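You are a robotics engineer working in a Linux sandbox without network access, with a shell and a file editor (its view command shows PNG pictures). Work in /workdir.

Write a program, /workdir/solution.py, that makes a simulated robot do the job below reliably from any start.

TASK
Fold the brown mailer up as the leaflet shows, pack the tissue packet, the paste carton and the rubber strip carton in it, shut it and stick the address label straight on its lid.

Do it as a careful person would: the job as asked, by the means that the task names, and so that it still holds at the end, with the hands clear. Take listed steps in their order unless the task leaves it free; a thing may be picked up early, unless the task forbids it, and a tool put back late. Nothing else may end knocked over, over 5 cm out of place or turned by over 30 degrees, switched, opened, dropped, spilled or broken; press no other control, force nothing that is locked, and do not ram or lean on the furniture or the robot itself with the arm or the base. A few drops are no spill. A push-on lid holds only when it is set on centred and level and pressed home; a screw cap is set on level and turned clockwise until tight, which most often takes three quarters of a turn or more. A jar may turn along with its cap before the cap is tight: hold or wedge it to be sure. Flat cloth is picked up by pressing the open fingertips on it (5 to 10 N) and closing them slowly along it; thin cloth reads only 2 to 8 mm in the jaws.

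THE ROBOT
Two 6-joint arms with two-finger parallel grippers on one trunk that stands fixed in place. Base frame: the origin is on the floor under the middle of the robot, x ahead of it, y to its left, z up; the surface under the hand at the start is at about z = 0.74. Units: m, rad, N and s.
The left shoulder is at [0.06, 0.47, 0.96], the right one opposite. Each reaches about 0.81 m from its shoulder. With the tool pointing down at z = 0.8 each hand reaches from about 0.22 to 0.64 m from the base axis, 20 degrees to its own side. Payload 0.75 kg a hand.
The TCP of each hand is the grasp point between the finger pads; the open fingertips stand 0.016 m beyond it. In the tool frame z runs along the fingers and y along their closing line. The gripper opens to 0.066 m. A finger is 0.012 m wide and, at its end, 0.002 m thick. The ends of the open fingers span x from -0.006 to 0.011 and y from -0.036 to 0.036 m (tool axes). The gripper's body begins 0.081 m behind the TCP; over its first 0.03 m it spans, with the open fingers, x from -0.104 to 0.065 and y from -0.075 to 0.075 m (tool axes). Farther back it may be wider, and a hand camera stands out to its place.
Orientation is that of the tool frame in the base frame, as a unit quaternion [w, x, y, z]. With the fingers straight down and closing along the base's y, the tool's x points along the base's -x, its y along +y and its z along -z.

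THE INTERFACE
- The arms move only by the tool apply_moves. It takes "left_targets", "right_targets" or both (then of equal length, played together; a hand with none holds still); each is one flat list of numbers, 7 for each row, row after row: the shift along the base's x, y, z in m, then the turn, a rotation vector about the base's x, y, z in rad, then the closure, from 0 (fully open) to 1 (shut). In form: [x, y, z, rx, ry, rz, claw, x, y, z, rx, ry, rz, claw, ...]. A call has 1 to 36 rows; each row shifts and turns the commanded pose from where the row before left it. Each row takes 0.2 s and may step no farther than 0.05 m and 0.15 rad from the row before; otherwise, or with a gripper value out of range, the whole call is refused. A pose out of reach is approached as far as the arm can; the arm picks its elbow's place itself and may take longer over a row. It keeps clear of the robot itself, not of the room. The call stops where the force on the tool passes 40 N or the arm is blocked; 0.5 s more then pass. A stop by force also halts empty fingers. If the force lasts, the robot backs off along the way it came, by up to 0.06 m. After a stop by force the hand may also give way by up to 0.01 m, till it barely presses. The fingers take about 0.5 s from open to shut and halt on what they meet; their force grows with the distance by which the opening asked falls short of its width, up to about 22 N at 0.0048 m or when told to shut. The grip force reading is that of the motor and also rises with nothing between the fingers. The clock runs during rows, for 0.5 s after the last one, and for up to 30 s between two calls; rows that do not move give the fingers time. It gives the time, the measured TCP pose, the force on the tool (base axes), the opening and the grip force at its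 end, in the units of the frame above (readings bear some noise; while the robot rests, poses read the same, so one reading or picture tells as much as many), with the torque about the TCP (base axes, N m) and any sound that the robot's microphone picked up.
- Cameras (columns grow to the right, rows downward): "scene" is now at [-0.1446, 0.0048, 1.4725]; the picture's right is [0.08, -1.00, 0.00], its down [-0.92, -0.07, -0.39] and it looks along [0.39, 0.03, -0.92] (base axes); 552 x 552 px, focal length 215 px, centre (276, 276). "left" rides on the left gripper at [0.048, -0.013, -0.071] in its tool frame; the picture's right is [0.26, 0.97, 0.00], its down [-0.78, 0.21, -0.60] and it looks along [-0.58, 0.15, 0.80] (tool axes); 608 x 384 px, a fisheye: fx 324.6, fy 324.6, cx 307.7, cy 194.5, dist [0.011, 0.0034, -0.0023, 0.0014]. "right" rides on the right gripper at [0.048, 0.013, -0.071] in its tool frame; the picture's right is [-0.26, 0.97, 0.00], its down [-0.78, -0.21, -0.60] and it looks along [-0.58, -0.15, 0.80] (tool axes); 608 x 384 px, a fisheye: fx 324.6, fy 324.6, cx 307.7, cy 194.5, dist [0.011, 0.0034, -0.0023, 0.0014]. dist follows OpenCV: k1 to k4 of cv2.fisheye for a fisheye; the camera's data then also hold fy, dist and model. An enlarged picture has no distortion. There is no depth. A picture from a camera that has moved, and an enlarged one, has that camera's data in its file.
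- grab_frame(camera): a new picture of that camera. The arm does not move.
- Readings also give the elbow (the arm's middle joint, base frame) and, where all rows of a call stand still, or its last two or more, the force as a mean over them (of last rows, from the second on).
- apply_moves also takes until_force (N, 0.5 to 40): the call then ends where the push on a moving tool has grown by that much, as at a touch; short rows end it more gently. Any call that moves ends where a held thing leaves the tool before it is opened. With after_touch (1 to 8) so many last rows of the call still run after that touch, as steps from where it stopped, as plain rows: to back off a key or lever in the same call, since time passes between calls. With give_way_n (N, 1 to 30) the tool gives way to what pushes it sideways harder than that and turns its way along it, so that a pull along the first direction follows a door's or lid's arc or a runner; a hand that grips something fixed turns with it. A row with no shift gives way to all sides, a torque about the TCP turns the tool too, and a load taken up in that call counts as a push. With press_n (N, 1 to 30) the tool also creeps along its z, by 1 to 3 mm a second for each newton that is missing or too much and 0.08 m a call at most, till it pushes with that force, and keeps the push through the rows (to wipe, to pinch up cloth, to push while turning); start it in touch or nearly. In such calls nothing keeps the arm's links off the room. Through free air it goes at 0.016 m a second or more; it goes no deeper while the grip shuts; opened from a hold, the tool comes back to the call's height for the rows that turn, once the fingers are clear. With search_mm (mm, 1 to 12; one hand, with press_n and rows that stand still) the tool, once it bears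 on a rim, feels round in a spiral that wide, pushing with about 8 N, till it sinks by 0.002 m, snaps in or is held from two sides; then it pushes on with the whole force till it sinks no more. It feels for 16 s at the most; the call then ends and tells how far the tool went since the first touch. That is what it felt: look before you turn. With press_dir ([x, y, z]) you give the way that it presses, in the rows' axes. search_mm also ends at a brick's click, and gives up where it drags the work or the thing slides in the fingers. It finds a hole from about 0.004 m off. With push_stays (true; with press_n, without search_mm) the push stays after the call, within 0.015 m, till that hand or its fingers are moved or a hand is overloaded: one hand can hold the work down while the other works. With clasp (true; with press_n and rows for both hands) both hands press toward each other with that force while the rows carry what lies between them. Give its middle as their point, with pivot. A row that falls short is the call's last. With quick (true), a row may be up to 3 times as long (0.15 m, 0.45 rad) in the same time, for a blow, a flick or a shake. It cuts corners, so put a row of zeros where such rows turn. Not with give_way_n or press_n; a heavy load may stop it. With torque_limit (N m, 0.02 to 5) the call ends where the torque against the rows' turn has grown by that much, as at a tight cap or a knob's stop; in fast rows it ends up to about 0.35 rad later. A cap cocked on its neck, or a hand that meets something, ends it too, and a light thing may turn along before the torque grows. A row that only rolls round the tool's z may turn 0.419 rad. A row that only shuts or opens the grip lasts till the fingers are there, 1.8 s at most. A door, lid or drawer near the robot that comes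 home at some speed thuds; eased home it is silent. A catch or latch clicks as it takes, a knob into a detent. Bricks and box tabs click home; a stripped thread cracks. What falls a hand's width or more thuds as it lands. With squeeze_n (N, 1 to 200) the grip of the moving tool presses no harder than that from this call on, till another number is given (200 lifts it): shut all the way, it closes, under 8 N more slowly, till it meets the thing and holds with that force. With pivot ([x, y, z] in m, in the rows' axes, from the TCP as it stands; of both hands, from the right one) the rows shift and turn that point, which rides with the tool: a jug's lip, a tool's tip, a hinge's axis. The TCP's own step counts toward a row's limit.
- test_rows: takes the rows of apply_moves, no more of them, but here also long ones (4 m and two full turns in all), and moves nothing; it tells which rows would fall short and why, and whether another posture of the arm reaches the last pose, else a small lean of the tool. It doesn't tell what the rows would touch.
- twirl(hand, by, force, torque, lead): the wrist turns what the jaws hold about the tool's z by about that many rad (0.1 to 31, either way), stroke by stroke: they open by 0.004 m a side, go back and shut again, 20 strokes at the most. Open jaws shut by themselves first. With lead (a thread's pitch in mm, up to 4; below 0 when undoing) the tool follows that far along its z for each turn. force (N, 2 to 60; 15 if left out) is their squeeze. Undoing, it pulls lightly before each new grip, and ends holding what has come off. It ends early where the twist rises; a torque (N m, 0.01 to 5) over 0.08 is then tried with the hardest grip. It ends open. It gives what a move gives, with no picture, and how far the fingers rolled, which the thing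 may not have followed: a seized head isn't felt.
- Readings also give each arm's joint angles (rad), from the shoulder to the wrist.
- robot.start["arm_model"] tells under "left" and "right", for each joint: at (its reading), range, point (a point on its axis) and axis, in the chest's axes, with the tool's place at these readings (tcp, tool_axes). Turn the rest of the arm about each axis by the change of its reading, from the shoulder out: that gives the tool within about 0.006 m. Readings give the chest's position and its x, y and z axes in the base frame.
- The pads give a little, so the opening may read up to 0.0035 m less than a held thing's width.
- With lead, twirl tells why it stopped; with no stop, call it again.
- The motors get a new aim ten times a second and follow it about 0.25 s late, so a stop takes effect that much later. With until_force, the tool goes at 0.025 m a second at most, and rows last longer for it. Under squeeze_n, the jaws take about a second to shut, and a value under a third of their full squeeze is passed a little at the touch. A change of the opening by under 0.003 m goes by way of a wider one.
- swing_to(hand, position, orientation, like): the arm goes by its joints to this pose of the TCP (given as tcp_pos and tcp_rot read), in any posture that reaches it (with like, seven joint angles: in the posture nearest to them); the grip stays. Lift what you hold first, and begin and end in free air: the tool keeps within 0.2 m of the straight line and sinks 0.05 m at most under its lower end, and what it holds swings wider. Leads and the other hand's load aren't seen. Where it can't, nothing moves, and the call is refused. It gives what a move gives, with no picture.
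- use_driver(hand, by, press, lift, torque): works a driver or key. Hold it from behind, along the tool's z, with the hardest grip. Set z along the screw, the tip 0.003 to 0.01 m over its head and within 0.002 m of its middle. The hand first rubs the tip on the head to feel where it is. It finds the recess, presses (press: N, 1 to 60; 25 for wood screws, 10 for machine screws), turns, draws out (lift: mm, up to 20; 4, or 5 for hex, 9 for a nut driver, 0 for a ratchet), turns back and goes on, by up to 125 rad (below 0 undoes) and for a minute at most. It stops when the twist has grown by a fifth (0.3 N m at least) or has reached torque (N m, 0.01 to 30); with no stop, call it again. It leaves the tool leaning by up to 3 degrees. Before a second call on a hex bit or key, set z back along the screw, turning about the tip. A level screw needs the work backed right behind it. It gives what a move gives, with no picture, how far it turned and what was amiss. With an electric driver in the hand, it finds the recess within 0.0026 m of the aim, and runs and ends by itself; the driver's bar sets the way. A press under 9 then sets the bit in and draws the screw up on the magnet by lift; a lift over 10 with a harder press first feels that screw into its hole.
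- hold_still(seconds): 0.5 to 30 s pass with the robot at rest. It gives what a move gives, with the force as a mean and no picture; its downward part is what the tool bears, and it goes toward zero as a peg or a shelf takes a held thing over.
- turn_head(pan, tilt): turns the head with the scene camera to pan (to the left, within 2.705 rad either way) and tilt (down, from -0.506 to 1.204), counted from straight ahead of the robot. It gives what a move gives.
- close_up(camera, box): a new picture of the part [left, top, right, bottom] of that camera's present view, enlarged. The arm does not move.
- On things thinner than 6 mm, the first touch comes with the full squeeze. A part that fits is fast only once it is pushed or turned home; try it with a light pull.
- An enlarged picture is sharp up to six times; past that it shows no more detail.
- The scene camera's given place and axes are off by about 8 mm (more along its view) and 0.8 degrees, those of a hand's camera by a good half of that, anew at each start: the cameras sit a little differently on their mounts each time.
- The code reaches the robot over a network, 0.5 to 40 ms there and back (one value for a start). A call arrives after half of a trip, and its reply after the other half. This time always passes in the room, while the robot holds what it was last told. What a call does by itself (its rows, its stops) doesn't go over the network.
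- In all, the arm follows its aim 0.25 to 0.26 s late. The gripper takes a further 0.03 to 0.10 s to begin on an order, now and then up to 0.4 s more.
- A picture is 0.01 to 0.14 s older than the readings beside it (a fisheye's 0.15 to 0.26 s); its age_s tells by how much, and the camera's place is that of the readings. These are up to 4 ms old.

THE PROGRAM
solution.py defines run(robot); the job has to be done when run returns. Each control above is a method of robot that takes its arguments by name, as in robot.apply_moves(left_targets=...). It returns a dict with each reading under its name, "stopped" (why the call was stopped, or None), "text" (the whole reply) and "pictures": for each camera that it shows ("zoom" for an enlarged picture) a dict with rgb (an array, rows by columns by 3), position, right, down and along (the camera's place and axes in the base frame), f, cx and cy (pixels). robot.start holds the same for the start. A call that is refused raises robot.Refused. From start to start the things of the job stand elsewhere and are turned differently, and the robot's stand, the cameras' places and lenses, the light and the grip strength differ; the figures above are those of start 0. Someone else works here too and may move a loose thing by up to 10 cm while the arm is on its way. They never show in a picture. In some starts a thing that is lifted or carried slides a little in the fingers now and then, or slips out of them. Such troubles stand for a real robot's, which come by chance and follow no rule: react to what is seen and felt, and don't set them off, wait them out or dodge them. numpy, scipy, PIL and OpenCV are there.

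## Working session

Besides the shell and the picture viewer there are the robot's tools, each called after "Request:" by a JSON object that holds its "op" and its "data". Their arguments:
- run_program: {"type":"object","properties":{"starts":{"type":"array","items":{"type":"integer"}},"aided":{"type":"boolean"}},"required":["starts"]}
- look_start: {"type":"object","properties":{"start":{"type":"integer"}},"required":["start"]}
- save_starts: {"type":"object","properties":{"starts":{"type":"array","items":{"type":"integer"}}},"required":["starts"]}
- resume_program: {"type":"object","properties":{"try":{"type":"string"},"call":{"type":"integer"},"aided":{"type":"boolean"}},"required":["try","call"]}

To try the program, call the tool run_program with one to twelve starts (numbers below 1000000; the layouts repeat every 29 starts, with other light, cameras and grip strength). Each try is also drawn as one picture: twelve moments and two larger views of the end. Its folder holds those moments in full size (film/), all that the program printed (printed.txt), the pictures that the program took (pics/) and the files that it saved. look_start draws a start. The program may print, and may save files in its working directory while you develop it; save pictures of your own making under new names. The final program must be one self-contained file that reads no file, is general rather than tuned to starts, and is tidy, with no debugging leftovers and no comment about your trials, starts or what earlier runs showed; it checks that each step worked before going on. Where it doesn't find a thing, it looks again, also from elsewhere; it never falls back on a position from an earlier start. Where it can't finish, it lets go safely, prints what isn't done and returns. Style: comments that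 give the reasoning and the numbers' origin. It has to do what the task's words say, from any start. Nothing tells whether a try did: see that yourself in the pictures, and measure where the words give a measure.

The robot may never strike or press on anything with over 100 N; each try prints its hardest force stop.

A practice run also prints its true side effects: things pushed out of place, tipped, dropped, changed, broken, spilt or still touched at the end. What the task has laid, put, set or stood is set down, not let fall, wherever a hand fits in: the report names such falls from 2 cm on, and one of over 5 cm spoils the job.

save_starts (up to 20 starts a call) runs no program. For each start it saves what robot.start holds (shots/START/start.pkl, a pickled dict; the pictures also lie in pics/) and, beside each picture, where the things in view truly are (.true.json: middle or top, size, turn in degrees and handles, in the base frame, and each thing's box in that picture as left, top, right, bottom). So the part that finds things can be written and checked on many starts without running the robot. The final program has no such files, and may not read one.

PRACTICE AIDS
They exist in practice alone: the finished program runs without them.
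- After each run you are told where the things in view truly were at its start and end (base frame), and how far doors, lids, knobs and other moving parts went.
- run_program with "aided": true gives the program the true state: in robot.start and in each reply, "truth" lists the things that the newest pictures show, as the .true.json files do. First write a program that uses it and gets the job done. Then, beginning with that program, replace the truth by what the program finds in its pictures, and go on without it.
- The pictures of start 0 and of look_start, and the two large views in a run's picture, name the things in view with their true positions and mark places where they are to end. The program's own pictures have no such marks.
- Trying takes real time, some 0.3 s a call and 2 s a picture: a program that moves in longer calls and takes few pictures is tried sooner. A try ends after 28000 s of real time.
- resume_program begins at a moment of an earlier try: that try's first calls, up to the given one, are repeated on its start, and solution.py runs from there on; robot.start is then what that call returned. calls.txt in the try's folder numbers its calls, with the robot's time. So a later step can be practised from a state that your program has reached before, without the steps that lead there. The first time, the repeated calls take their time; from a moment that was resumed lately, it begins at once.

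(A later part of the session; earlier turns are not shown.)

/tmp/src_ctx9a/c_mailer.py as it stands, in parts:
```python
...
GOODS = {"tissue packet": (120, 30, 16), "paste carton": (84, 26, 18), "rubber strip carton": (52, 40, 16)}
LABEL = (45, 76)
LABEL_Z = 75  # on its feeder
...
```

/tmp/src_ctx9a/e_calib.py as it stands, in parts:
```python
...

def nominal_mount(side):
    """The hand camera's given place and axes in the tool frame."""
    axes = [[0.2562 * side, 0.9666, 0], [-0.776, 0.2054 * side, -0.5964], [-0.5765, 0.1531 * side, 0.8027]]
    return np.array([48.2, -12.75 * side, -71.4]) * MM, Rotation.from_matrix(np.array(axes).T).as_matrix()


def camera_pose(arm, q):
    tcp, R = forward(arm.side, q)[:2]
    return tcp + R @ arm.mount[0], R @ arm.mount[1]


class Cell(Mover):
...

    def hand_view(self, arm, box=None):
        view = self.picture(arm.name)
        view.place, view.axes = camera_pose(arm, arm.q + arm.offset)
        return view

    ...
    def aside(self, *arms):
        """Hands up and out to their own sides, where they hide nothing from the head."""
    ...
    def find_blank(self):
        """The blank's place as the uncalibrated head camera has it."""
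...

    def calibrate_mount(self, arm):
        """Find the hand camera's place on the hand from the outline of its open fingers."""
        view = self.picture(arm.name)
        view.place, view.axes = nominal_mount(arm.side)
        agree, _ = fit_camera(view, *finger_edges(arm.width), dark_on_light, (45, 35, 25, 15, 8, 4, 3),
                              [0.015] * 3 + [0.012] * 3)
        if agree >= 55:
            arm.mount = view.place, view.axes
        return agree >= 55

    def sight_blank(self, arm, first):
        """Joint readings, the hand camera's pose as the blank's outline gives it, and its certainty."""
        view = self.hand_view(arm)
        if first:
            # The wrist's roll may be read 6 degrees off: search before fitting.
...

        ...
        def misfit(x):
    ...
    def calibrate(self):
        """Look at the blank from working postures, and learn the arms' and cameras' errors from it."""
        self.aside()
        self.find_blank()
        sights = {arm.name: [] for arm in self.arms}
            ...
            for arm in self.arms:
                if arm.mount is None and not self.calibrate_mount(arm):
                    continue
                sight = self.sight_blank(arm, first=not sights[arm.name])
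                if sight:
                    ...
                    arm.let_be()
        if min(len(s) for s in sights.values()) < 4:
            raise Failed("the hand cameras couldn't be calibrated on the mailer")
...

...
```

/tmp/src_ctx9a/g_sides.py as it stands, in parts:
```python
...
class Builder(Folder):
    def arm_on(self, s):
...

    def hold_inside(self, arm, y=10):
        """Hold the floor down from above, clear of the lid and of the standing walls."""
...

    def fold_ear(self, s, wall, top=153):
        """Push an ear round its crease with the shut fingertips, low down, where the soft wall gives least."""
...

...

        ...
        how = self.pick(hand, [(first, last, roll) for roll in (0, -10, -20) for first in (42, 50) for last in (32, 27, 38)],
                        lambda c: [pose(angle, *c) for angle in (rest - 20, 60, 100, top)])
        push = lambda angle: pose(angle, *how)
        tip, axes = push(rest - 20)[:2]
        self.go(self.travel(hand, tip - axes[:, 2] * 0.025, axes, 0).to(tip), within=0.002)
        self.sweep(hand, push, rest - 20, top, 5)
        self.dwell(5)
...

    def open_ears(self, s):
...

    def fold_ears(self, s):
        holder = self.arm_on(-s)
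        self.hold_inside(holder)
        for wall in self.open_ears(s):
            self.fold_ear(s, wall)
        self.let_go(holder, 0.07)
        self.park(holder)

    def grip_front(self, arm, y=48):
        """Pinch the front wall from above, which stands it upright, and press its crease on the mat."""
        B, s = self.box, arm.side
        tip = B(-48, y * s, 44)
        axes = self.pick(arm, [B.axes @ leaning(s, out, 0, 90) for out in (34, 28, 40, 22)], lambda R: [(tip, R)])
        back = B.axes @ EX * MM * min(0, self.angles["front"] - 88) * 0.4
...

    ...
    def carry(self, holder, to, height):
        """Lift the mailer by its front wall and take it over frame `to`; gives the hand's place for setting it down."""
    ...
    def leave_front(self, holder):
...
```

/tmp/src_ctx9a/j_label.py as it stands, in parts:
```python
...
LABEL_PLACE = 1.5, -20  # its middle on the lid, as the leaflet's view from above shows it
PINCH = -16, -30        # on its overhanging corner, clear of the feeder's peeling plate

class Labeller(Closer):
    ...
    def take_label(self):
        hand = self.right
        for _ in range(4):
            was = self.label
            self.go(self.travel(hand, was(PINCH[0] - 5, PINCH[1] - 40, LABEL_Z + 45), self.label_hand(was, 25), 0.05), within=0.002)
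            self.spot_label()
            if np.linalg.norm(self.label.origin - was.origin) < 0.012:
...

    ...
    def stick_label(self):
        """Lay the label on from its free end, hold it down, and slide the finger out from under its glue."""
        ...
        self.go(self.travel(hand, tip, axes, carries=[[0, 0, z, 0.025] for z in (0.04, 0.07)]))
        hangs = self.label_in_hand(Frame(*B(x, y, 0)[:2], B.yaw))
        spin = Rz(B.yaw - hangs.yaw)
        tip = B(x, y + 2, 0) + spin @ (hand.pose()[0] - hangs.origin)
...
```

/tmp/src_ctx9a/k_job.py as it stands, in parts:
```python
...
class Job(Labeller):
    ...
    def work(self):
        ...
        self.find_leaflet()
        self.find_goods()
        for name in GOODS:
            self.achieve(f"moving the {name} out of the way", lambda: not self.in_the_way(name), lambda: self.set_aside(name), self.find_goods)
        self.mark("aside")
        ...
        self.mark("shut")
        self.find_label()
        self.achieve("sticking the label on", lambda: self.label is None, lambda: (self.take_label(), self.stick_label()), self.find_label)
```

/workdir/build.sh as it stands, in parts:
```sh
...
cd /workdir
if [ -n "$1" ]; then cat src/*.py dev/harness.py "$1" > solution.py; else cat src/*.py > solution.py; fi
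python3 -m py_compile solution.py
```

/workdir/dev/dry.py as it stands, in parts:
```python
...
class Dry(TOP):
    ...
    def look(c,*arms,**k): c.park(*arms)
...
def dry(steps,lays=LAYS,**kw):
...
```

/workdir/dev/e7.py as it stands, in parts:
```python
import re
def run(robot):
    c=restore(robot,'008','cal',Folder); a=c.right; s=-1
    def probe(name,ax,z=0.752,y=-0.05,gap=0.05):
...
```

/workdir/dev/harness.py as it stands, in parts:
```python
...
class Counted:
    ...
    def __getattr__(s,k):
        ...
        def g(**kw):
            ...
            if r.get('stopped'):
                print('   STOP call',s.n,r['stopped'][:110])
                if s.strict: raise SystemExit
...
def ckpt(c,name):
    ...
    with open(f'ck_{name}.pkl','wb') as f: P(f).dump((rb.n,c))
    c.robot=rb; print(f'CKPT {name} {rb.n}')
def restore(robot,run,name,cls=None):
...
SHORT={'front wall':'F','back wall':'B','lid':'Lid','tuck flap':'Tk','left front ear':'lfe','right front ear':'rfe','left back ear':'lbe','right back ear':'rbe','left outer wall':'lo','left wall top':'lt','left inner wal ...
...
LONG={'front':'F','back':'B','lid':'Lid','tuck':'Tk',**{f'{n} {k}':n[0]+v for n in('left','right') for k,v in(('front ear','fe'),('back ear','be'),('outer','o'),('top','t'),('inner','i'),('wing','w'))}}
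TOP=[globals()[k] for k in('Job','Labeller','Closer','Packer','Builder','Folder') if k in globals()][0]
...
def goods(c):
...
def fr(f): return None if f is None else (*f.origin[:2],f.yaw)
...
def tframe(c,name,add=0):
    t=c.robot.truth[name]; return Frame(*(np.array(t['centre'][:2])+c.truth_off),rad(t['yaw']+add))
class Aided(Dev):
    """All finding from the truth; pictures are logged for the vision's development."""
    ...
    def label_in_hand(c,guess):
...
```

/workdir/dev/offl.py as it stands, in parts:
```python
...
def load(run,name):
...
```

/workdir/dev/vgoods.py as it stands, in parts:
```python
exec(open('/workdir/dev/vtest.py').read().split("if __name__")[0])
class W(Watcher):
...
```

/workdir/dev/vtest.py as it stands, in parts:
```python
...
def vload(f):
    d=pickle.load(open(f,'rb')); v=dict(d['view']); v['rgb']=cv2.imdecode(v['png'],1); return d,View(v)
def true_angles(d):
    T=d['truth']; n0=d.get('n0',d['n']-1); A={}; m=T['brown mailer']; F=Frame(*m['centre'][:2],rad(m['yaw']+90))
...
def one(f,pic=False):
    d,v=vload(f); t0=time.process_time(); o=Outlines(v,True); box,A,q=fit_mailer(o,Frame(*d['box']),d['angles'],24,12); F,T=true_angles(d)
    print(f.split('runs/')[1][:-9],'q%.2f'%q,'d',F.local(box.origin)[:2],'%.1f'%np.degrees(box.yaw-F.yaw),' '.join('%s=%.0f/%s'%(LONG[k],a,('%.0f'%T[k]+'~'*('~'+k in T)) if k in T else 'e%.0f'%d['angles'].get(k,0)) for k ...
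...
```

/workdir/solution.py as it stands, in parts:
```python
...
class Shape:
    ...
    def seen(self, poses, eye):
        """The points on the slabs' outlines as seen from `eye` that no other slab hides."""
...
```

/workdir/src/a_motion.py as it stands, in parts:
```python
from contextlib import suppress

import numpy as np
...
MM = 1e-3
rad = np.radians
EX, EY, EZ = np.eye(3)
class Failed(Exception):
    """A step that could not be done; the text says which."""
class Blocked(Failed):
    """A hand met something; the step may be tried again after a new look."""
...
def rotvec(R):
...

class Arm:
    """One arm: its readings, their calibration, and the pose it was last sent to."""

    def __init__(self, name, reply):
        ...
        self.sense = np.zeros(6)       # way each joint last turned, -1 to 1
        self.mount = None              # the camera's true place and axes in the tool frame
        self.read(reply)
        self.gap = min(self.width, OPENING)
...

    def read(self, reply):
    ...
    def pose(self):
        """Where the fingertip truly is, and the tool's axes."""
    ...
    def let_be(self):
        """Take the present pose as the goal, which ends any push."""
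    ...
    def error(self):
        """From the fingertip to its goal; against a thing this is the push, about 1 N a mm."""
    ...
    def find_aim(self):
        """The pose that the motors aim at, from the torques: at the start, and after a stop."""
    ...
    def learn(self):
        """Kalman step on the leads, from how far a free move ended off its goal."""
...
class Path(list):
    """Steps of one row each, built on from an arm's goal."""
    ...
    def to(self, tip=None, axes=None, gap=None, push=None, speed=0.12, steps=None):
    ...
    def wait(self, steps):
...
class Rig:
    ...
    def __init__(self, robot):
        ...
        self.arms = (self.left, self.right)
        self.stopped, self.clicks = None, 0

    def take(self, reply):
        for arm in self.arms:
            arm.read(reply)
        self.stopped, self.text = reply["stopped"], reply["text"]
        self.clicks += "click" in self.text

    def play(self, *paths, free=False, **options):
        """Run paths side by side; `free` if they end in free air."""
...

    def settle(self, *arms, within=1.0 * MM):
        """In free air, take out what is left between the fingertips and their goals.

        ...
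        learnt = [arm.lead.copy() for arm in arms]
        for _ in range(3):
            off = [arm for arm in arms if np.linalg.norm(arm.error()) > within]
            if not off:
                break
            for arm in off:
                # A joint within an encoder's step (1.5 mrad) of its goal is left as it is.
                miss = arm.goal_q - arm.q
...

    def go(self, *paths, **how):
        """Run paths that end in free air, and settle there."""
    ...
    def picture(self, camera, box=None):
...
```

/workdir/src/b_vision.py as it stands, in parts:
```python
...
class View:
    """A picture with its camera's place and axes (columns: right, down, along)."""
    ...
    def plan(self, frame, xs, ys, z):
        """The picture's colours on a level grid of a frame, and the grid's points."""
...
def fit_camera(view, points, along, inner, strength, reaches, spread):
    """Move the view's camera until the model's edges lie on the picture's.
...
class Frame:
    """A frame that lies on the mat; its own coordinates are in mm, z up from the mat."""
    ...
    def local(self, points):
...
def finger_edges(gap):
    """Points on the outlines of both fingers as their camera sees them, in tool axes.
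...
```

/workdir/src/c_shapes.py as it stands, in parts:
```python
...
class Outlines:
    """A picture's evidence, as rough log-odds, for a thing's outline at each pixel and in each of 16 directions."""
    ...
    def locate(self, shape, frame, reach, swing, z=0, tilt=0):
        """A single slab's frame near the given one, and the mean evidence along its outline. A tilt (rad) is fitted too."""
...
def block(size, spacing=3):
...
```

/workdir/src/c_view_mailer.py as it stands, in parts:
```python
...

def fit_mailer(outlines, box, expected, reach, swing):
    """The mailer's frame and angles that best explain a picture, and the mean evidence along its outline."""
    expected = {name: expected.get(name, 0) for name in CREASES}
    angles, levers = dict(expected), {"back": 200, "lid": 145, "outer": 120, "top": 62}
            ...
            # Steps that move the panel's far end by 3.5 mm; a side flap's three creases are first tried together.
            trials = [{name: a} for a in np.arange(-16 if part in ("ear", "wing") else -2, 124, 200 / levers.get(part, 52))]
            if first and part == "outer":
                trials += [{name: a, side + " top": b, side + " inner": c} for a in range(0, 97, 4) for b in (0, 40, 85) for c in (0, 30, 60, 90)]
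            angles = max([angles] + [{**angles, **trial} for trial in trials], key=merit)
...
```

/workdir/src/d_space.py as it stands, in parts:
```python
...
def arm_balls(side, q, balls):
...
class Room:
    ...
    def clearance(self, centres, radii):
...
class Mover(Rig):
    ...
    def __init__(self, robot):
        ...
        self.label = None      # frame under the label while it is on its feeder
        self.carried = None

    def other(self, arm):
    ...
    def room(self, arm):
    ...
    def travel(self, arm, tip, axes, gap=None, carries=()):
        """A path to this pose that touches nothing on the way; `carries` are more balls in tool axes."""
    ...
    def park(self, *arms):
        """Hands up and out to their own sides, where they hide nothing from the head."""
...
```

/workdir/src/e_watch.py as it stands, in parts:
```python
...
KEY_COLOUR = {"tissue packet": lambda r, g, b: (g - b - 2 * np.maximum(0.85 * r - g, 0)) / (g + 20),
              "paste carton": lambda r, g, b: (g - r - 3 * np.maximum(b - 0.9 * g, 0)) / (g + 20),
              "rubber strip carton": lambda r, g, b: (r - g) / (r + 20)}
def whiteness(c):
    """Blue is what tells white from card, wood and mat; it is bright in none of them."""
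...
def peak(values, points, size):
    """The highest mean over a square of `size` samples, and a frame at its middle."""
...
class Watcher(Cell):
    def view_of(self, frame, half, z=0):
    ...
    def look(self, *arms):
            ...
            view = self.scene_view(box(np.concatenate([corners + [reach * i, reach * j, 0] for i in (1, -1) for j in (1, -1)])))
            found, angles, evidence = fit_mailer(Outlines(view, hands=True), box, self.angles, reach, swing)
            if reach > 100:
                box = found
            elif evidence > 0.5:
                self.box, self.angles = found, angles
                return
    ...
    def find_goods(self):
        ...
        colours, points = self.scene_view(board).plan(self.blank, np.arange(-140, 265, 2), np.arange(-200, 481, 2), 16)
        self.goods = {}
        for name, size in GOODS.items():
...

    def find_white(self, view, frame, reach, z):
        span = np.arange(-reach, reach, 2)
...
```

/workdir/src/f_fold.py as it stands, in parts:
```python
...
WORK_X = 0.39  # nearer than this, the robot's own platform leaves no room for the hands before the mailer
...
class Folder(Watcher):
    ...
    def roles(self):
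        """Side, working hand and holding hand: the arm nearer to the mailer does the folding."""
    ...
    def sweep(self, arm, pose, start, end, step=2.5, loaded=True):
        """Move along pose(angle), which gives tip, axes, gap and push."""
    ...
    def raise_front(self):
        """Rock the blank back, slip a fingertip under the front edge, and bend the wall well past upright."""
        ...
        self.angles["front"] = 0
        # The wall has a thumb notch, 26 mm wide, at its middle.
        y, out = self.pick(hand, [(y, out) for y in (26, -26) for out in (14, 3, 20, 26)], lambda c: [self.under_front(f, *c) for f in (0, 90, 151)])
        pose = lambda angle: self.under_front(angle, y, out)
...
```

```bash
cd /workdir && cp -r src /tmp/src_ctx10a && python3 - <<'EOF'
import re
def sub(f,a,b,n=1):
    s=open(f).read(); assert a in s,(f,a); open(f,'w').write(s.replace(a,b,n))
# mount
f='src/e_calib.py'
s=open(f).read()
i=s.index('    def calibrate_mount'); j=s.index('        if first:')
s=s[:i]+'''    def fit_mount(self, arm, view):
        """Find the hand camera's place on the hand from the outline of its open fingers; the best fit so far counts."""
        place, axes = view.place, view.axes = nominal_mount(arm.side)
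        agree, _ = fit_camera(view, *finger_edges(arm.width), dark_on_light, (45, 35, 25, 15, 8, 4, 3), [0.015] * 3 + [0.012] * 3)
        # The mount is off by about half a degree: a fit that turns it much farther has caught a shadow's edge.
        if agree > arm.mount_fit and np.linalg.norm(rotvec(view.axes @ axes.T)) < 0.03:
            arm.mount, arm.mount_fit = (view.place, view.axes), agree

    def sight_blank(self, arm, first):
        """Joint readings, the hand camera's pose as the blank's outline gives it, and its certainty."""
        view = self.picture(arm.name)
        self.fit_mount(arm, view)
        view.place, view.axes = camera_pose(arm, arm.q + arm.offset)
'''+s[j:]
s=s.replace("place, axes = view.place, view.axes = nominal_mount(arm.side)","view.place, view.axes = nominal_mount(arm.side)\n        axes = view.axes")
s=s.replace('''                if arm.mount is None and not self.calibrate_mount(arm):
                    continue
''','')
s=s.replace('''        self.aside()
        self.find_blank()''','''        for arm in self.arms:
            self.fit_mount(arm, View(self.robot.start["pictures"][arm.name]))
        self.aside()
        self.find_blank()''')
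s=s.replace("if min(len(s) for s in sights.values()) < 4:","if any(len(sights[arm.name]) < 4 or arm.mount_fit < 55 for arm in self.arms):")
i=s.index('def nominal_mount'); j=s.index('def camera_pose')
nm=s[i:j]; s=s[:i]+s[j:]
s=s.replace("def hand_view(self, arm, box=None):","def hand_view(self, arm):")
open(f,'w').write(s)
f='src/a_motion.py'
sub(f,'class Arm:',nm+'class Arm:')
sub(f,'''        self.mount = None              # the camera's true place and axes in the tool frame
''','''        # The camera's true place and axes in the tool frame, and how many points of the fingers' outlines bear that out.
        self.mount, self.mount_fit = nominal_mount(self.side), 0
''')
s=open(f).read()
i=s.index('    def play(self'); j=s.index('    def settle(')
s=s[:i]+'''    def play(self, *paths, free=False):
        """Run paths side by side; `free` if they end in free air."""
        n, done = max(len(p) for p in paths), 0
        while done < n:
            targets = {}
            for path in paths:
                # 33 rows and three still ones, which let the arm come to rest and give a mean force.
                rows = path.arm.rows(path.wait(n - len(path))[done:done + 33])
                targets[path.arm.name + "_targets"] = rows + [0, 0, 0, 0, 0, 0, rows[-1]] * 3
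            self.take(self.robot.apply_moves(**targets))
            for arm in self.arms:
                if self.stopped or f"{arm.name} hand out of reach" in self.text:
                    arm.find_aim()
            if not self.stopped:
                done += 33
            elif "left the tool" in self.stopped and not self.carried:
                # Card that slides through the jaws counts as a thing lost. Go on, and give the other hand its push back.
                done = min(done + int(re.search(r"row (\\d+)", self.stopped)[1]), done + 33, n - 1)
                paths += tuple(Path(arm) for arm in self.arms if all(arm is not path.arm for path in paths))
                for arm in self.arms:
                    arm.loaded_q = arm.q.copy()
            else:
                for arm in self.arms:
                    arm.let_be()
                raise Blocked(self.stopped.split(" (the")[0].split(";")[0])
        for path in paths if free else ():
            if not path.arm.push.any():
                path.arm.learn()

'''+s[j:]
s=s.replace("from contextlib import suppress\n","import re\nfrom contextlib import suppress\n")
s=s.replace("self.stopped, self.clicks = None, 0","self.stopped, self.clicks, self.carried = None, 0, None")
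s=s.replace('''        for _ in range(3):
            off = [arm for arm in arms if np.linalg.norm(arm.error()) > within]
            if not off:
                break
            for arm in off:
''','''        for k in range(5):
            off = [arm for arm in arms if np.linalg.norm(arm.error()) > within + 4 * MM * (k > 2)]
            if not off:
                break
            for arm in off:
''')
open(f,'w').write(s)
sub('src/d_space.py','        self.carried = None\n','')
EOF
grep -n "carried" src/*.py | head -20; python3 - <<'EOF'
import pickle
d=pickle.load(open('/workdir/shots/3/start.pkl','rb')); print(d['pictures'].keys(), d['pictures']['left'].keys())
EOF
```

```text
src/a_motion.py:324:        self.stopped, self.clicks, self.carried = None, 0, None
src/a_motion.py:347:            elif "left the tool" in self.stopped and not self.carried:
src/d_space.py:59:        blocks += [(at, *(np.outer(GOODS[name][:2], [-0.5, 0.5])), 20) for name, at in self.goods.items() if name != self.carried]
src/h_pack.py:57:        self.carried = name
src/h_pack.py:65:        self.carried = None
src/h_pack.py:70:            name, self.carried = self.carried, None
src/j_label.py:31:        self.carried = "label"
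src/j_label.py:56:        self.carried = None
src/k_job.py:17:        self.carried = None
dict_keys(['scene', 'right', 'left']) dict_keys(['position', 'right', 'down', 'along', 'f', 'cx', 'cy', 'fy', 'dist', 'model', 'age_s', 'rgb'])
```

```bash
cd /workdir && python3 - <<'EOF'
def sub(f,a,b,n=1):
    s=open(f).read(); assert a in s,(f,a); open(f,'w').write(s.replace(a,b,n))
f='src/a_motion.py'
sub(f,'''        for k in range(5):
            off = [arm for arm in arms if np.linalg.norm(arm.error()) > within + 4 * MM * (k > 2)]
''','''        for _ in range(3):
            off = [arm for arm in arms if np.linalg.norm(arm.error()) > within]
''')
f='src/g_sides.py'
s=open(f).read()
i=s.index('    def hold_inside'); j=s.index('    def fold_ear(')
s=s[:i]+s[j:]
i=s.index('    def fold_ears'); j=s.index('    def grip_front')
s=s[:i]+'''    def fold_ears(self, s):
        """The holding hand first sets the mailer square, for folding the walls has turned it."""
        holder, square = self.arm_on(-s), Frame(WORK_X + 0.005, self.blank.origin[1])
        self.grip_front(holder)
        if abs(self.box.yaw) > 0.04 or np.linalg.norm(self.box.origin - square.origin) > 0.012:
            self.play(Path(holder).to(self.carry(holder, square, 0.012), speed=0.04).to(push=-EZ * 7))
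        for wall in self.open_ears(s):
            self.look(self.arm_on(s))
            self.fold_ear(s, wall)
        self.leave_front(holder)
        self.park(holder)

'''+s[j:]
s=s.replace("for angle in (rest - 20, 60, 100, top)])\n        push = lambda angle: pose(angle, *how)\n        tip, axes = push(rest - 20)[:2]\n        self.go(self.travel(hand, tip - axes[:, 2] * 0.025, axes, 0).to(tip), within=0.002)\n        self.sweep(hand, push, rest - 20, top, 5)",
"for angle in (rest - 28, 60, 100, top)])\n        push = lambda angle: pose(angle, *how)\n        tip, axes = push(rest - 28)[:2]\n        self.go(self.travel(hand, tip - axes[:, 2] * 0.035, axes, 0).wait(1).to(tip, speed=0.06), within=0.002)\n        self.sweep(hand, push, rest - 28, top, 5)")
open(f,'w').write(s)
sub('src/f_fold.py',"[(y, out) for y in (26, -26) for out in (14, 3, 20, 26)]","[(y, out) for y in (-42, -26, 26) for out in (14, 3, 20, 26)]")
sub('src/f_fold.py',"# The wall has a thumb notch, 26 mm wide, at its middle.","# Near the holding hand the push turns the mailer least; the wall's middle has a thumb notch, 26 mm wide.")
EOF
./build.sh dev/e8.py; sed -i 's/^    c.raise_front(); c.look()/    c.raise_front(); c.look()/' /tmp/p5.py; cat > /tmp/p5.py <<'EOF'
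exec(open('/workdir/dev/dry.py').read())
Dry.goods={}; Dry.label=None; Dry.carried=None
_p=Dry.pick
def pk(c,a,ch,p): r=_p(c,a,ch,p); print('  ',r if not any(isinstance(v,np.ndarray) for v in r) else '',end=''); return r
Dry.pick=pk
def steps(c):
    c.box=Frame(max(c.box.origin[0],0.385),c.box.origin[1],rad(YAW*c.roles()[0])); c.angles['back']=83
    c.raise_front(); c.look()
for YAW in (0,): dry(steps,[0,17,1,10,13,14,23,27])
EOF
timeout 550 python3 /tmp/p5.py 2>&1 | cut -c1-400
```

```text
   (-42, 14)   0 59s rock_back:1392 r ease=0.32 q[ 0.9  0.5  1.6 -0.9  0.3  1.1] x1000; raise_front:1408 r ease=0.32 q[ 0.9  0.5  1.6 -0.9  0.3  1.1] x1000
   (-42, 14)   17 57s 
   (-42, 14)   1 56s 
   (-42, 14)   10 60s 
   (-42, 14)   13 57s 
   (-42, 3)   14 61s 
   (-42, 14)   23 57s 
   (-42, 14)   27 58s 
```

```bash
cd /workdir && python3 - <<'EOF'
def sub(f,a,b,n=1):
    s=open(f).read(); assert a in s,(f,a); open(f,'w').write(s.replace(a,b,n))
f='src/e_watch.py'
s=open(f).read()
i=s.index('    def find_white')
s=s[:i]+'''    def find_white(self, around, reach, z, tilt=0):
        """The label's frame within `reach` mm of this one, as the head sees it at height z; None if it isn't there."""
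        view, span = self.view_of(around, reach + 30, z), np.arange(-reach, reach, 2)
        colours, points = view.plan(around, span, span, z)
        white, near = peak(whiteness(colours), points, 20)
        at, evidence = Outlines(view).locate(block((*LABEL, 0.2)), Frame(*near.origin[:2], around.yaw), 26, 45, z, tilt)
        self.lastwhite = white, evidence
        return at if evidence > 0.4 else None

    def find_label(self):
        """The label on its feeder, which stands to the right of where the blank lay."""
        self.label = self.find_white(Frame(*self.blank(70, -320, 0)[:2], self.blank.yaw), 120, LABEL_Z)

    def spot_label(self):
        at, evidence = Outlines(self.hand_view(self.right)).locate(block((*LABEL, 0.2)), self.label, 14, 9, LABEL_Z)
        if evidence < 0.4:
            raise Blocked("the label isn't where it was")
        self.label = at
'''
open(f,'w').write(s)
f='src/j_label.py'
sub(f,"        hangs = self.label_in_hand(Frame(*B(x, y, 0)[:2], B.yaw))\n",'''        hangs = self.find_white(Frame(*B(x, y, 0)[:2], B.yaw), 50, 89.5, rad(-27))
        if hangs is None:
            raise Blocked("the label isn't in the fingers")
''')
sub(f,'''        hand = self.right
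        for _ in range(4):''','''        hand = self.right
        self.find_label()
        if self.label is None:
            raise Failed("there is no label on the feeder")
        for _ in range(4):''')
s=open(f).read()
s+='''
    def labelled(self):
        return self.find_white(self.box, 70, LID_Z) is not None
'''
s=s.replace("PINCH = -16","LID_Z = 61\nPINCH = -16")
open(f,'w').write(s)
sub('src/k_job.py','''        self.find_label()
        self.achieve("sticking the label on", lambda: self.label is None, lambda: (self.take_label(), self.stick_label()), self.find_label)''','''        self.achieve("sticking the label on", self.labelled, lambda: (self.take_label(), self.stick_label()))''')
sub('src/k_job.py','''        self.find_goods()
        for name in GOODS:
            self.achieve(f"moving''','''        self.find_label()
        self.find_goods()
        for name in GOODS:
            self.achieve(f"moving''')
f='dev/harness.py'
s=open(f).read()
i=s.index('class Aided(Dev):')
s=s[:i]+'''def true_angles(T,n0):
    A={}; m=T['brown mailer']; F=Frame(*m['centre'][:2],rad(m['yaw']+90))
    for k,s in LONG.items():
        t=T.get('brown mailer '+{v:n for n,v in SHORT.items()}[s])
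        if t and t['n']>=n0: A[k]=t['now']
    for w,sg in(('front',-1),('back',1)):
        for side in('left','right'):
            t=T.get(f'brown mailer {side} {w} ear')
            if w not in A and t and t['n']>=n0:
                p=F.local(np.array(t['pivot'])); A[w]=np.degrees(np.arctan2(p[2]-1.3,sg*p[0]-47.5))
    return A
class Aided(TOP):
    """Real vision; the truth is only printed beside it, and pictures are logged."""
    said={}; leaflet=None; clicks=0; carried=None; label=None; goods={}; truth_off=np.zeros(2)
    def scene_view(c,p): c.v=TOP.scene_view(c,p); return c.v
    def hand_view(c,a): c.v=TOP.hand_view(c,a); return c.v
    def log(c,kind,**kw): log(c,kind,c.v,**kw)
    def __getstate__(c): return {k:v for k,v in c.__dict__.items() if k!='v'}
    def calibrate(c):
        TOP.calibrate(c); print('blank',c.blank.origin[:2]/MM,'misfit %.1f'%np.linalg.norm(c.misfit.reshape(-1,6),axis=1).max(),[len(v) for v in c.sights.values()],[a.mount_fit for a in c.arms])
        if c.robot.truth: c.truth0=c.robot.truth['brown mailer']['centre'][:2]; c.truth_off=c.blank.origin[:2]-np.array(c.truth0)
    def look(c,*arms):
        was=dict(box=fr(c.box),angles=dict(c.angles))
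        try: TOP.look(c,*arms)
        finally:
            n0=c.robot.n; T={}; d=''
            if c.robot.truth:
                c.picture('scene'); T=true_angles(c.robot.truth,n0); m=c.robot.truth['brown mailer']; F=tframe(c,'brown mailer',90); e=F.local(c.box.origin)[:2]
                if np.linalg.norm(e)>3 or abs(F.yaw-c.box.yaw)>0.025: d='d%s%.1f'%(e,np.degrees(c.box.yaw-F.yaw))
                if m['tilt']>2: d+=' TILT%d'%m['tilt']
            c.log('look',n0=n0,was=was)
            wrong=lambda k:abs(T.get(k,c.angles[k])-c.angles[k])>(2 if 'wing' in k and c.angles[k]>60 else 6); new=lambda k:abs(c.angles[k]-c.said.get(k,0))>4
            print(' L%d'%n0,' '.join('%s=%.0f'%(LONG[k],v)+('/%.0f'%T[k] if wrong(k) else '') for k,v in c.angles.items() if new(k) or wrong(k)),'(%.0f %.0f %.0f)'%(*c.box.origin[:2]/MM,np.degrees(c.box.yaw)),d,'q%.2f'%c.evidence if c.evidence<0.75 else '')
            c.said={k:v if new(k) else c.said.get(k,0) for k,v in c.angles.items()}
    def off(c,k,f,add=0,tol=5):
        if c.robot.truth.get(k,{'n':-9})['n']>=c.robot.n-3:
            F=tframe(c,k,add); e=F.local(f.origin)[:2]; a=(np.degrees(f.yaw-F.yaw)+90)%180-90
            if np.linalg.norm(e)>tol or abs(a)>3: print('   off',k[:6],e,'%.0f'%a)
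    def find_goods(c):
        c.log('goods') if False else None; v=[]; sv=c.scene_view
        c.scene_view=lambda p:(v.append(sv(p)),v[-1])[1]
        try: TOP.find_goods(c)
        finally: del c.scene_view; log(c,'goods',v[0])
        for k,f in c.goods.items(): c.off(k,f,tol=9)
    def spot(c,name):
        try: TOP.spot(c,name)
        finally: c.log('spot',name=name)
        c.off(name,c.goods[name],tol=8)
    def note(c,tag): pass
    def find_white(c,*a):
        f=TOP.find_white(c,*a); c.log('white',args=(fr(a[0]),*a[1:])); 
        if f is not None: c.off('address label',f,90,8 if a[2]==LABEL_Z else 3)
        if a[2]!=LABEL_Z or c.lastwhite[1]<0.7: print('   white z%d %.0f %.2f'%(a[2],*c.lastwhite),'' if f is None else '%s %.1f'%(c.box.local(f.origin)[:2],np.degrees(f.yaw-c.box.yaw)))
        return f
    def spot_label(c):
        try: TOP.spot_label(c)
        finally: c.log('spotlabel')
        c.off('address label',c.label,90,8)
    def settle(c,*arms,**k):
        e0=[a.error()/MM for a in arms]; ok=TOP.settle(c,*arms,**k)
        if not ok: print('   UNSETTLED',c.robot.n,*['%s at%s e0%s e%s'%(a.name[0],c.box.local(a.goal),e,a.error()/MM) for a,e in zip(arms,e0)])
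        return ok
    def route(c,arm,*k):
        cl=c.room(arm).clearance(*arm_balls(arm.side,k[1]+arm.offset,k[2]))
        if cl<-0.003: print('    END CLEARANCE',c.robot.n,arm.name,round(cl,3))
        return TOP.route(c,arm,*k)
    def mark(c,name):
        if name=='packed' and c.robot.truth:
            c.picture('scene'); print('  ',*['%s%s%.0f/%s'%(k[0],c.box.local(tframe(c,k).origin)[:2],np.degrees(tframe(c,k).yaw-c.box.yaw)%180,c.robot.truth[k]['tilt']) for k in GOODS])
        ckpt(c,name)
    def achieve(c,what,done,step,survey=None,tries=4): return TOP.achieve(c,what,done,step,survey,tries-1)
'''
s=s.replace("print(f'CKPT {name} {rb.n}')","print(f'<{name} {rb.n}>',end='')")
s=s.replace("print('   STOP call',s.n,r['stopped'][:110])","print('   STOP',s.n,r['stopped'][11:70])")
open(f,'w').write(s)
sub('src/e_watch.py',"            if reach > 100:","            self.evidence = evidence\n            if reach > 100:")
s=open('dev/vtest.py').read()
s=s.replace("def true_angles(d)","def true_of(d)").replace("F,T=true_angles(d)","F,T=true_of(d)").replace("box,A,q=fit_mailer(o,Frame(*d['box']),d['angles'],24,12)","d.update(d.get('was',{})); box,A,q=fit_mailer(o,Frame(*d['box']),d['angles'],24,12)")
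open('dev/vtest.py','w').write(s)
EOF
cat > dev/e1.py <<'EOF'
def run(robot):
    c=restore(robot,'072_start14','shut',Aided); c.robot.strict=False; c.goods={}
    print(c.angles)
    c.look()
    c.achieve("sticking the label on", c.labelled, lambda: (c.take_label(), c.stick_label()),tries=2)
EOF
./build.sh dev/e1.py; python3 dev/vtest.py t '079_start23/d_*' | cut -c1-200
```

```text
079_start23/d_049 q1.23 d [-0.  -0.1] 0.1 lfe=3/-0 4s
079_start23/d_074 q1.23 d [-0.1 -0.1] 0.1 lfe=4/-0 4s
079_start23/d_093 q1.22 d [-0.1 -0.1] 0.1 lfe=3/-0 4s
079_start23/d_123 q1.23 d [-0.9 -0.6] 0.9 lfe=5/-0 rfe=4/e-0 5s
079_start23/d_147 q1.02 d [-0.2 -0.5] 0.8 Tk=-5/e-0 lfe=4/0 rw=3/e0 5s
079_start23/d_172 q0.95 d [-1.2  0. ] -0.0 Tk=5/e-0 lbe=2/-1 rfe=-6/e-0 5s
079_start23/d_189 q0.92 d [-0.6 -0.5] 0.8 Tk=4/e-0 lfe=-5/9 rfe=-5/e-0 5s
079_start23/d_216 q0.86 d [-1.   0.2] 0.7 B=70/e73 rfe=-4/e-0 5s
079_start23/d_245 q0.85 d [-0.  -0.4] 0.6 Tk=3/e-0 rbe=91/e86 5s
079_start23/d_264 q0.71 d [-0.7  0.1] 0.1 Tk=5/e-0 lfe=93/e86 rfe=-12/84 rbe=93/90 5s
079_start23/d_281 q0.90 d [-0.8  0.3] 0.3 Tk=6/e-0 lfe=91/86 lbe=91/84 lo=55/51 lt=5/36 li=85/58 rfe=93/e84 5s
079_start23/d_292 q0.90 d [-0.7  0.5] 0.3 Tk=7/e-0 lfe=92/86 lbe=10/84 rfe=93/e84 5s
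```

Request:
{"op": "resume_program", "data": {"try": "072_start14", "call": 319, "aided": true}}

```text
start 14: the program ran to its end; ended at 977 s after 3 calls; force stops 0; side effects: none; picture: runs/080_start14/film.png
truly, at the start (base frame, m): brown mailer middle [0.391, -0.117, 0.75], turned -90.0 degrees; tissue packet middle [0.559, 0.278, 0.757], turned 71.0 degrees; brown mailer inside top [0.395, -0.117, 0.752], turned -90.0 degrees; paste carton middle [0.428, 0.303, 0.758], turned -174.0 degrees; rubber strip carton middle [0.442, 0.24, 0.757], turned 36.0 degrees; address label middle [0.461, -0.437, 0.824], turned -90.0 degrees; brown mailer front wall middle [0.314, -0.116, 0.75], turned to 0.0 degrees (shut 90.0, open 0.0); brown mailer right front ear middle [0.315, -0.227, 0.75], turned to -0.0 degrees (shut 90.0, open 0.0); brown mailer right outer wall middle [0.39, -0.239, 0.75], turned to 0.0 degrees (shut 90.0, open 0.0); brown mailer left front ear middle [0.316, -0.006, 0.75], turned to -0.0 degrees (shut 90.0, open 0.0); brown mailer left inner wall middle [0.392, 0.069, 0.75], turned to -0.0 degrees (shut 90.0, open 0.0); brown mailer back wall middle [0.467, -0.117, 0.75], turned to -0.0 degrees (shut 90.0, open 0.0); packing board middle [0.463, -0.117, 0.744], turned -90.0 degrees; brown mailer right wall top middle [0.39, -0.272, 0.75], turned to -0.0 degrees (shut 90.0, open 0.0); brown mailer left wall top middle [0.392, 0.038, 0.75], turned to -0.0 degrees (shut 90.0, open 0.0); brown mailer left outer wall middle [0.391, 0.006, 0.75], turned to 0.0 degrees (shut 90.0, open 0.0)
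truly, at the end (base frame, m): brown mailer middle [0.367, 0.017, 0.75], turned -92.0 degrees; address label middle [0.461, -0.437, 0.824], turned -90.0 degrees; label feeder middle [0.522, -0.437, 0.786], turned -90.0 degrees; brown mailer left wall top middle [0.37, 0.107, 0.809], turned to 83.7 degrees (shut 90.0, open 0.0); brown mailer left front ear middle [0.341, 0.108, 0.779], turned to 89.4 degrees (shut 90.0, open 0.0); brown mailer left outer wall middle [0.37, 0.111, 0.78], turned to 89.5 degrees (shut 90.0, open 0.0); brown mailer left inner wall middle [0.369, 0.103, 0.781], turned to 95.5 degrees (shut 90.0, open 0.0); brown mailer left lid wing middle [0.371, 0.098, 0.785], turned to 93.7 degrees (shut 90.0, open 0.0); brown mailer right wall top middle [0.364, -0.073, 0.808], turned to 92.6 degrees (shut 90.0, open 0.0); bare wing panel middle [0.439, -0.745, 0.753], turned 90.0 degrees; brown mailer right front ear middle [0.335, -0.072, 0.779], turned to 89.4 degrees (shut 90.0, open 0.0); brown mailer right outer wall middle [0.364, -0.076, 0.78], turned to 89.5 degrees (shut 90.0, open 0.0); brown mailer right inner wall middle [0.365, -0.069, 0.78], turned to 86.7 degrees (shut 90.0, open 0.0); brown mailer right lid wing middle [0.366, -0.063, 0.785], turned to 95.1 degrees (shut 90.0, open 0.0); packing board middle [0.463, -0.117, 0.744], turned -90.0 degrees
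truly, parts that move: brown mailer front wall turns from 90 (shut) to 0 (open) degrees: 0 at the start, 0 to 0 on the way, 0 at the end; brown mailer right front ear turns from 90 (shut) to 0 (open) degrees: -0 at the start, -0 to 89.4 on the way, 89.4 at the end; brown mailer right outer wall turns from 90 (shut) to 0 (open) degrees: 0 at the start, 0 to 89.5 on the way, 89.5 at the end; brown mailer left front ear turns from 90 (shut) to 0 (open) degrees: -0 at the start, -0 to 89.4 on the way, 89.4 at the end; brown mailer left inner wall turns from 90 (shut) to 0 (open) degrees: -0 at the start, -0 to 95.5 on the way, 95.5 at the end; brown mailer back wall turns from 90 (shut) to 0 (open) degrees: -0 at the start, -0 to -0 on the way, -0 at the end; brown mailer right wall top turns from 90 (shut) to 0 (open) degrees: -0 at the start, -0 to 92.6 on the way, 92.6 at the end; brown mailer left wall top turns from 90 (shut) to 0 (open) degrees: -0 at the start, -0 to 83.7 on the way, 83.7 at the end
{'right wing': 95.1, 'front': 85.8, 'back': np.float64(89.50584201389312), 'lid': 91.6, 'tuck': 87.9, 'left front ear': 89.4, 'left back ear': 89.4, 'left outer': 89.5, 'left top': 83.7, 'left inner': 95.5, 'left wing': 93.7, 'right front ear': 89.4, 'right back ear': 89.4, 'right outer': 89.5, 'right top': 92.6, 'right inner': 86.7}
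 L320 F=89 B=89 Lid=96 Tk=68 lfe=78/89 lbe=78 lw=81/94 lo=89 lt=106/84 li=93 rfe=80/89 rbe=81 rw=83/95 ro=89 rt=108/93 ri=86 (374 16 -3)  
   off addres [-69.7 395.9] -2
   white z61 75 0.52 [ 25.5 -56.8] 0.1
```

```bash
cd /workdir && python3 - <<'EOF'
def sub(f,a,b,n=1):
    s=open(f).read(); assert a in s,(f,a); open(f,'w').write(s.replace(a,b,n))
f='src/c_view_mailer.py'
sub(f,'''def fit_mailer(outlines, box, expected, reach, swing):
    """The mailer's frame and angles that best explain a picture, and the mean evidence along its outline."""
''','''def fit_mailer(outlines, box, expected, seen, reach, swing):
    """The mailer's frame and angles that best explain a picture, and the mean evidence along its outline.

    `seen` holds the angles of the last look, `expected` those that the hands should have left since.
    """
''')
sub(f,'''            trials = [{name: a} for a in np.arange(-16 if part in ("ear", "wing") else -2, 124, 200 / levers.get(part, 52))]
            if first and part == "outer":
''','''            # A crease that has set doesn't unfold again by much, and the walls stop at about square.
            least = max(-16 if part in ("ear", "wing") else -2, min(expected[name], seen.get(name, 0)) - 30)
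            trials = [{name: a} for a in np.arange(least, 113 if part in ("ear", "wing", "tuck", "inner") else 96, 200 / levers.get(part, 52))]
            if first and part == "outer":
''')
f='src/e_watch.py'
sub(f,"box, self.angles, reach, swing)","box, self.angles, self.seen, reach, swing)")
sub(f,"self.box, self.angles = found, angles","self.box, self.angles, self.seen = found, angles, dict(angles)")
sub('src/d_space.py','''        self.goods = {} ''','''        self.seen = {}         # the same, as the last look had it
        self.goods = {} ''')
sub('dev/harness.py',"said={}; leaflet=None;","said={}; seen={}; leaflet=None;")
sub('dev/harness.py',"was=dict(box=fr(c.box),angles=dict(c.angles))","was=dict(box=fr(c.box),angles=dict(c.angles),seen=dict(c.seen))")
sub('dev/vtest.py',"d['angles'],24,12)","d['angles'],d.get('seen',d['angles']),24,12)")
EOF
./build.sh dev/e1.py; cat > /tmp/w1.py <<'EOF'
exec(open('/workdir/solution.py').read())
import json
for k in range(29):
    d=pickle.load(open(f'/workdir/shots/{k}/start.pkl','rb')); v=View(d['pictures']['scene']); T=json.load(open(glob.glob(f'/workdir/shots/{k}/pics/*scene.true.json')[0]))
    T={t['name']:t for t in (T if isinstance(T,list) else T['things'])}
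    o=[]
    for n in ('address label','brown mailer',*GOODS):
        if n in T:
            l,t,r,b=map(int,T[n]['box']); p=v.smooth[max(t,0):b+1,max(l,0):r+1].reshape(-1,3)
            if n=='address label': o.append('lab %s w%.0f'%(np.percentile(p,80,axis=0).round(),np.percentile(whiteness(p),75)))
            elif n=='brown mailer': o.append('card %s w%.0f'%(np.median(p,axis=0).round(),np.median(whiteness(p))))
            else: o.append('%s %.2f'%(n[0],np.sort(KEY_COLOUR[n](*p.T))[-4]))
    print(k,*o)
EOF
python3 /tmp/w1.py
```

```text
0 lab [254. 252. 246.] w244 card [187. 141.  99.] w36 t 0.69 p 0.26 r 0.60
1 lab [254. 254. 254.] w253 card [242. 195. 149.] w81 t 0.64 p 0.39 r 0.58
2 lab [253. 253. 249.] w248 card [201. 163. 121.] w66 t 0.66 p 0.31 r 0.57
3 lab [255. 254. 254.] w253 card [219. 178. 132.] w71 t 0.70 p 0.30 r 0.58
4 lab [239. 239. 236.] w235 card [207. 163. 112.] w43 t 0.68 p 0.32 r 0.60
5 lab [251. 243. 238.] w237 card [205. 161. 116.] w51 t 0.69 p 0.36 r 0.58
6 lab [254. 254. 254.] w254 card [215. 181. 140.] w90 t 0.63 p 0.39 r 0.59
7 lab [254. 254. 252.] w250 card [179. 147. 104.] w53 t 0.71 p 0.31 r 0.57
8 lab [232. 226. 221.] w220 card [201. 164. 124.] w72 t 0.59 p 0.49 r 0.62
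9 lab [241. 250. 255.] w241 card [218. 188. 153.] w113 t 0.67 p 0.47 r 0.59
10 lab [248. 243. 241.] w240 card [205. 158. 110.] w39 t 0.69 p 0.36 r 0.61
11 lab [240. 238. 235.] w234 card [201. 163. 120.] w63 t 0.66 p 0.40 r 0.58
12 lab [248. 252. 252.] w248 card [220. 180. 136.] w77 t 0.64 p 0.37 r 0.58
13 lab [219. 221. 222.] w218 card [187. 147. 105.] w49 t 0.66 p 0.27 r 0.54
14 lab [254. 254. 249.] w248 card [227. 167. 116.] w30 t 0.45 p 0.23 r 0.63
15 lab [255. 255. 254.] w254 card [254. 238. 174.] w118 t 0.65 p 0.36 r 0.52
16 lab [254. 254. 252.] w252 card [226. 180. 131.] w63 t 0.63 p 0.30 r 0.62
17 lab [247. 246. 242.] w241 card [210. 171. 124.] w61 t 0.66 p 0.36 r 0.62
18 lab [233. 233. 235.] w233 card [170. 136. 100.] w56 t 0.73 p 0.30 r 0.60
19 lab [254. 254. 254.] w254 card [240. 204. 155.] w95 t 0.71 p 0.41 r 0.52
20 lab [255. 252. 249.] w246 card [217. 173. 124.] w54 t 0.69 p 0.27 r 0.58
21 lab [253. 254. 253.] w252 card [188. 158. 117.] w72 t 0.65 p 0.39 r 0.56
22 lab [254. 252. 251.] w250 card [219. 175. 130.] w66 t 0.75 p 0.41 r 0.53
23 lab [254. 254. 254.] w253 card [213. 180. 143.] w97 t 0.71 p 0.35 r 0.59
24 lab [255. 255. 254.] w254 card [204. 170. 122.] w66 t 0.56 p 0.45 r 0.58
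25 lab [255. 255. 253.] w253 card [226. 176. 126.] w51 t 0.71 p 0.33 r 0.62
26 lab [248. 243. 237.] w235 card [194. 147. 102.] w35 t 0.68 p 0.31 r 0.61
27 lab [244. 242. 239.] w238 card [191. 153. 113.] w59 t 0.67 p 0.36 r 0.57
28 lab [253. 255. 255.] w253 card [175. 148. 112.] w74 t 0.74 p 0.45 r 0.58
```

```bash
cd /workdir && cat > /tmp/g1.py <<'EOF'
exec(open('/workdir/dev/vtest.py').read().split("if __name__")[0])
ims=[]
for f in [sorted(glob.glob(f'/workdir/runs/{r}/d_*goods.pkl'))[0] for r in('079_start15','079_start27','079_start0','079_start7')]:
    d,v=vload(f); row=[]
    for k in GOODS:
        t=d['truth'][k]; F=Frame(*(t['centre'][:2]+d['off']),rad(t['yaw']))
        row.append(v.plan(F,np.arange(-35,35,0.4),np.arange(-35,35,0.4),16)[0] if 0 else v.plan(Frame(*F.origin[:2],F.yaw-np.pi/2),np.arange(-30,30,0.4),np.arange(-70,70,0.4),16)[0])
    ims.append(np.hstack(row))
Image.fromarray(np.uint8(np.vstack(ims))).save('/workdir/my/a.png')
EOF
python3 /tmp/g1.py
```

```text
(no output)
```

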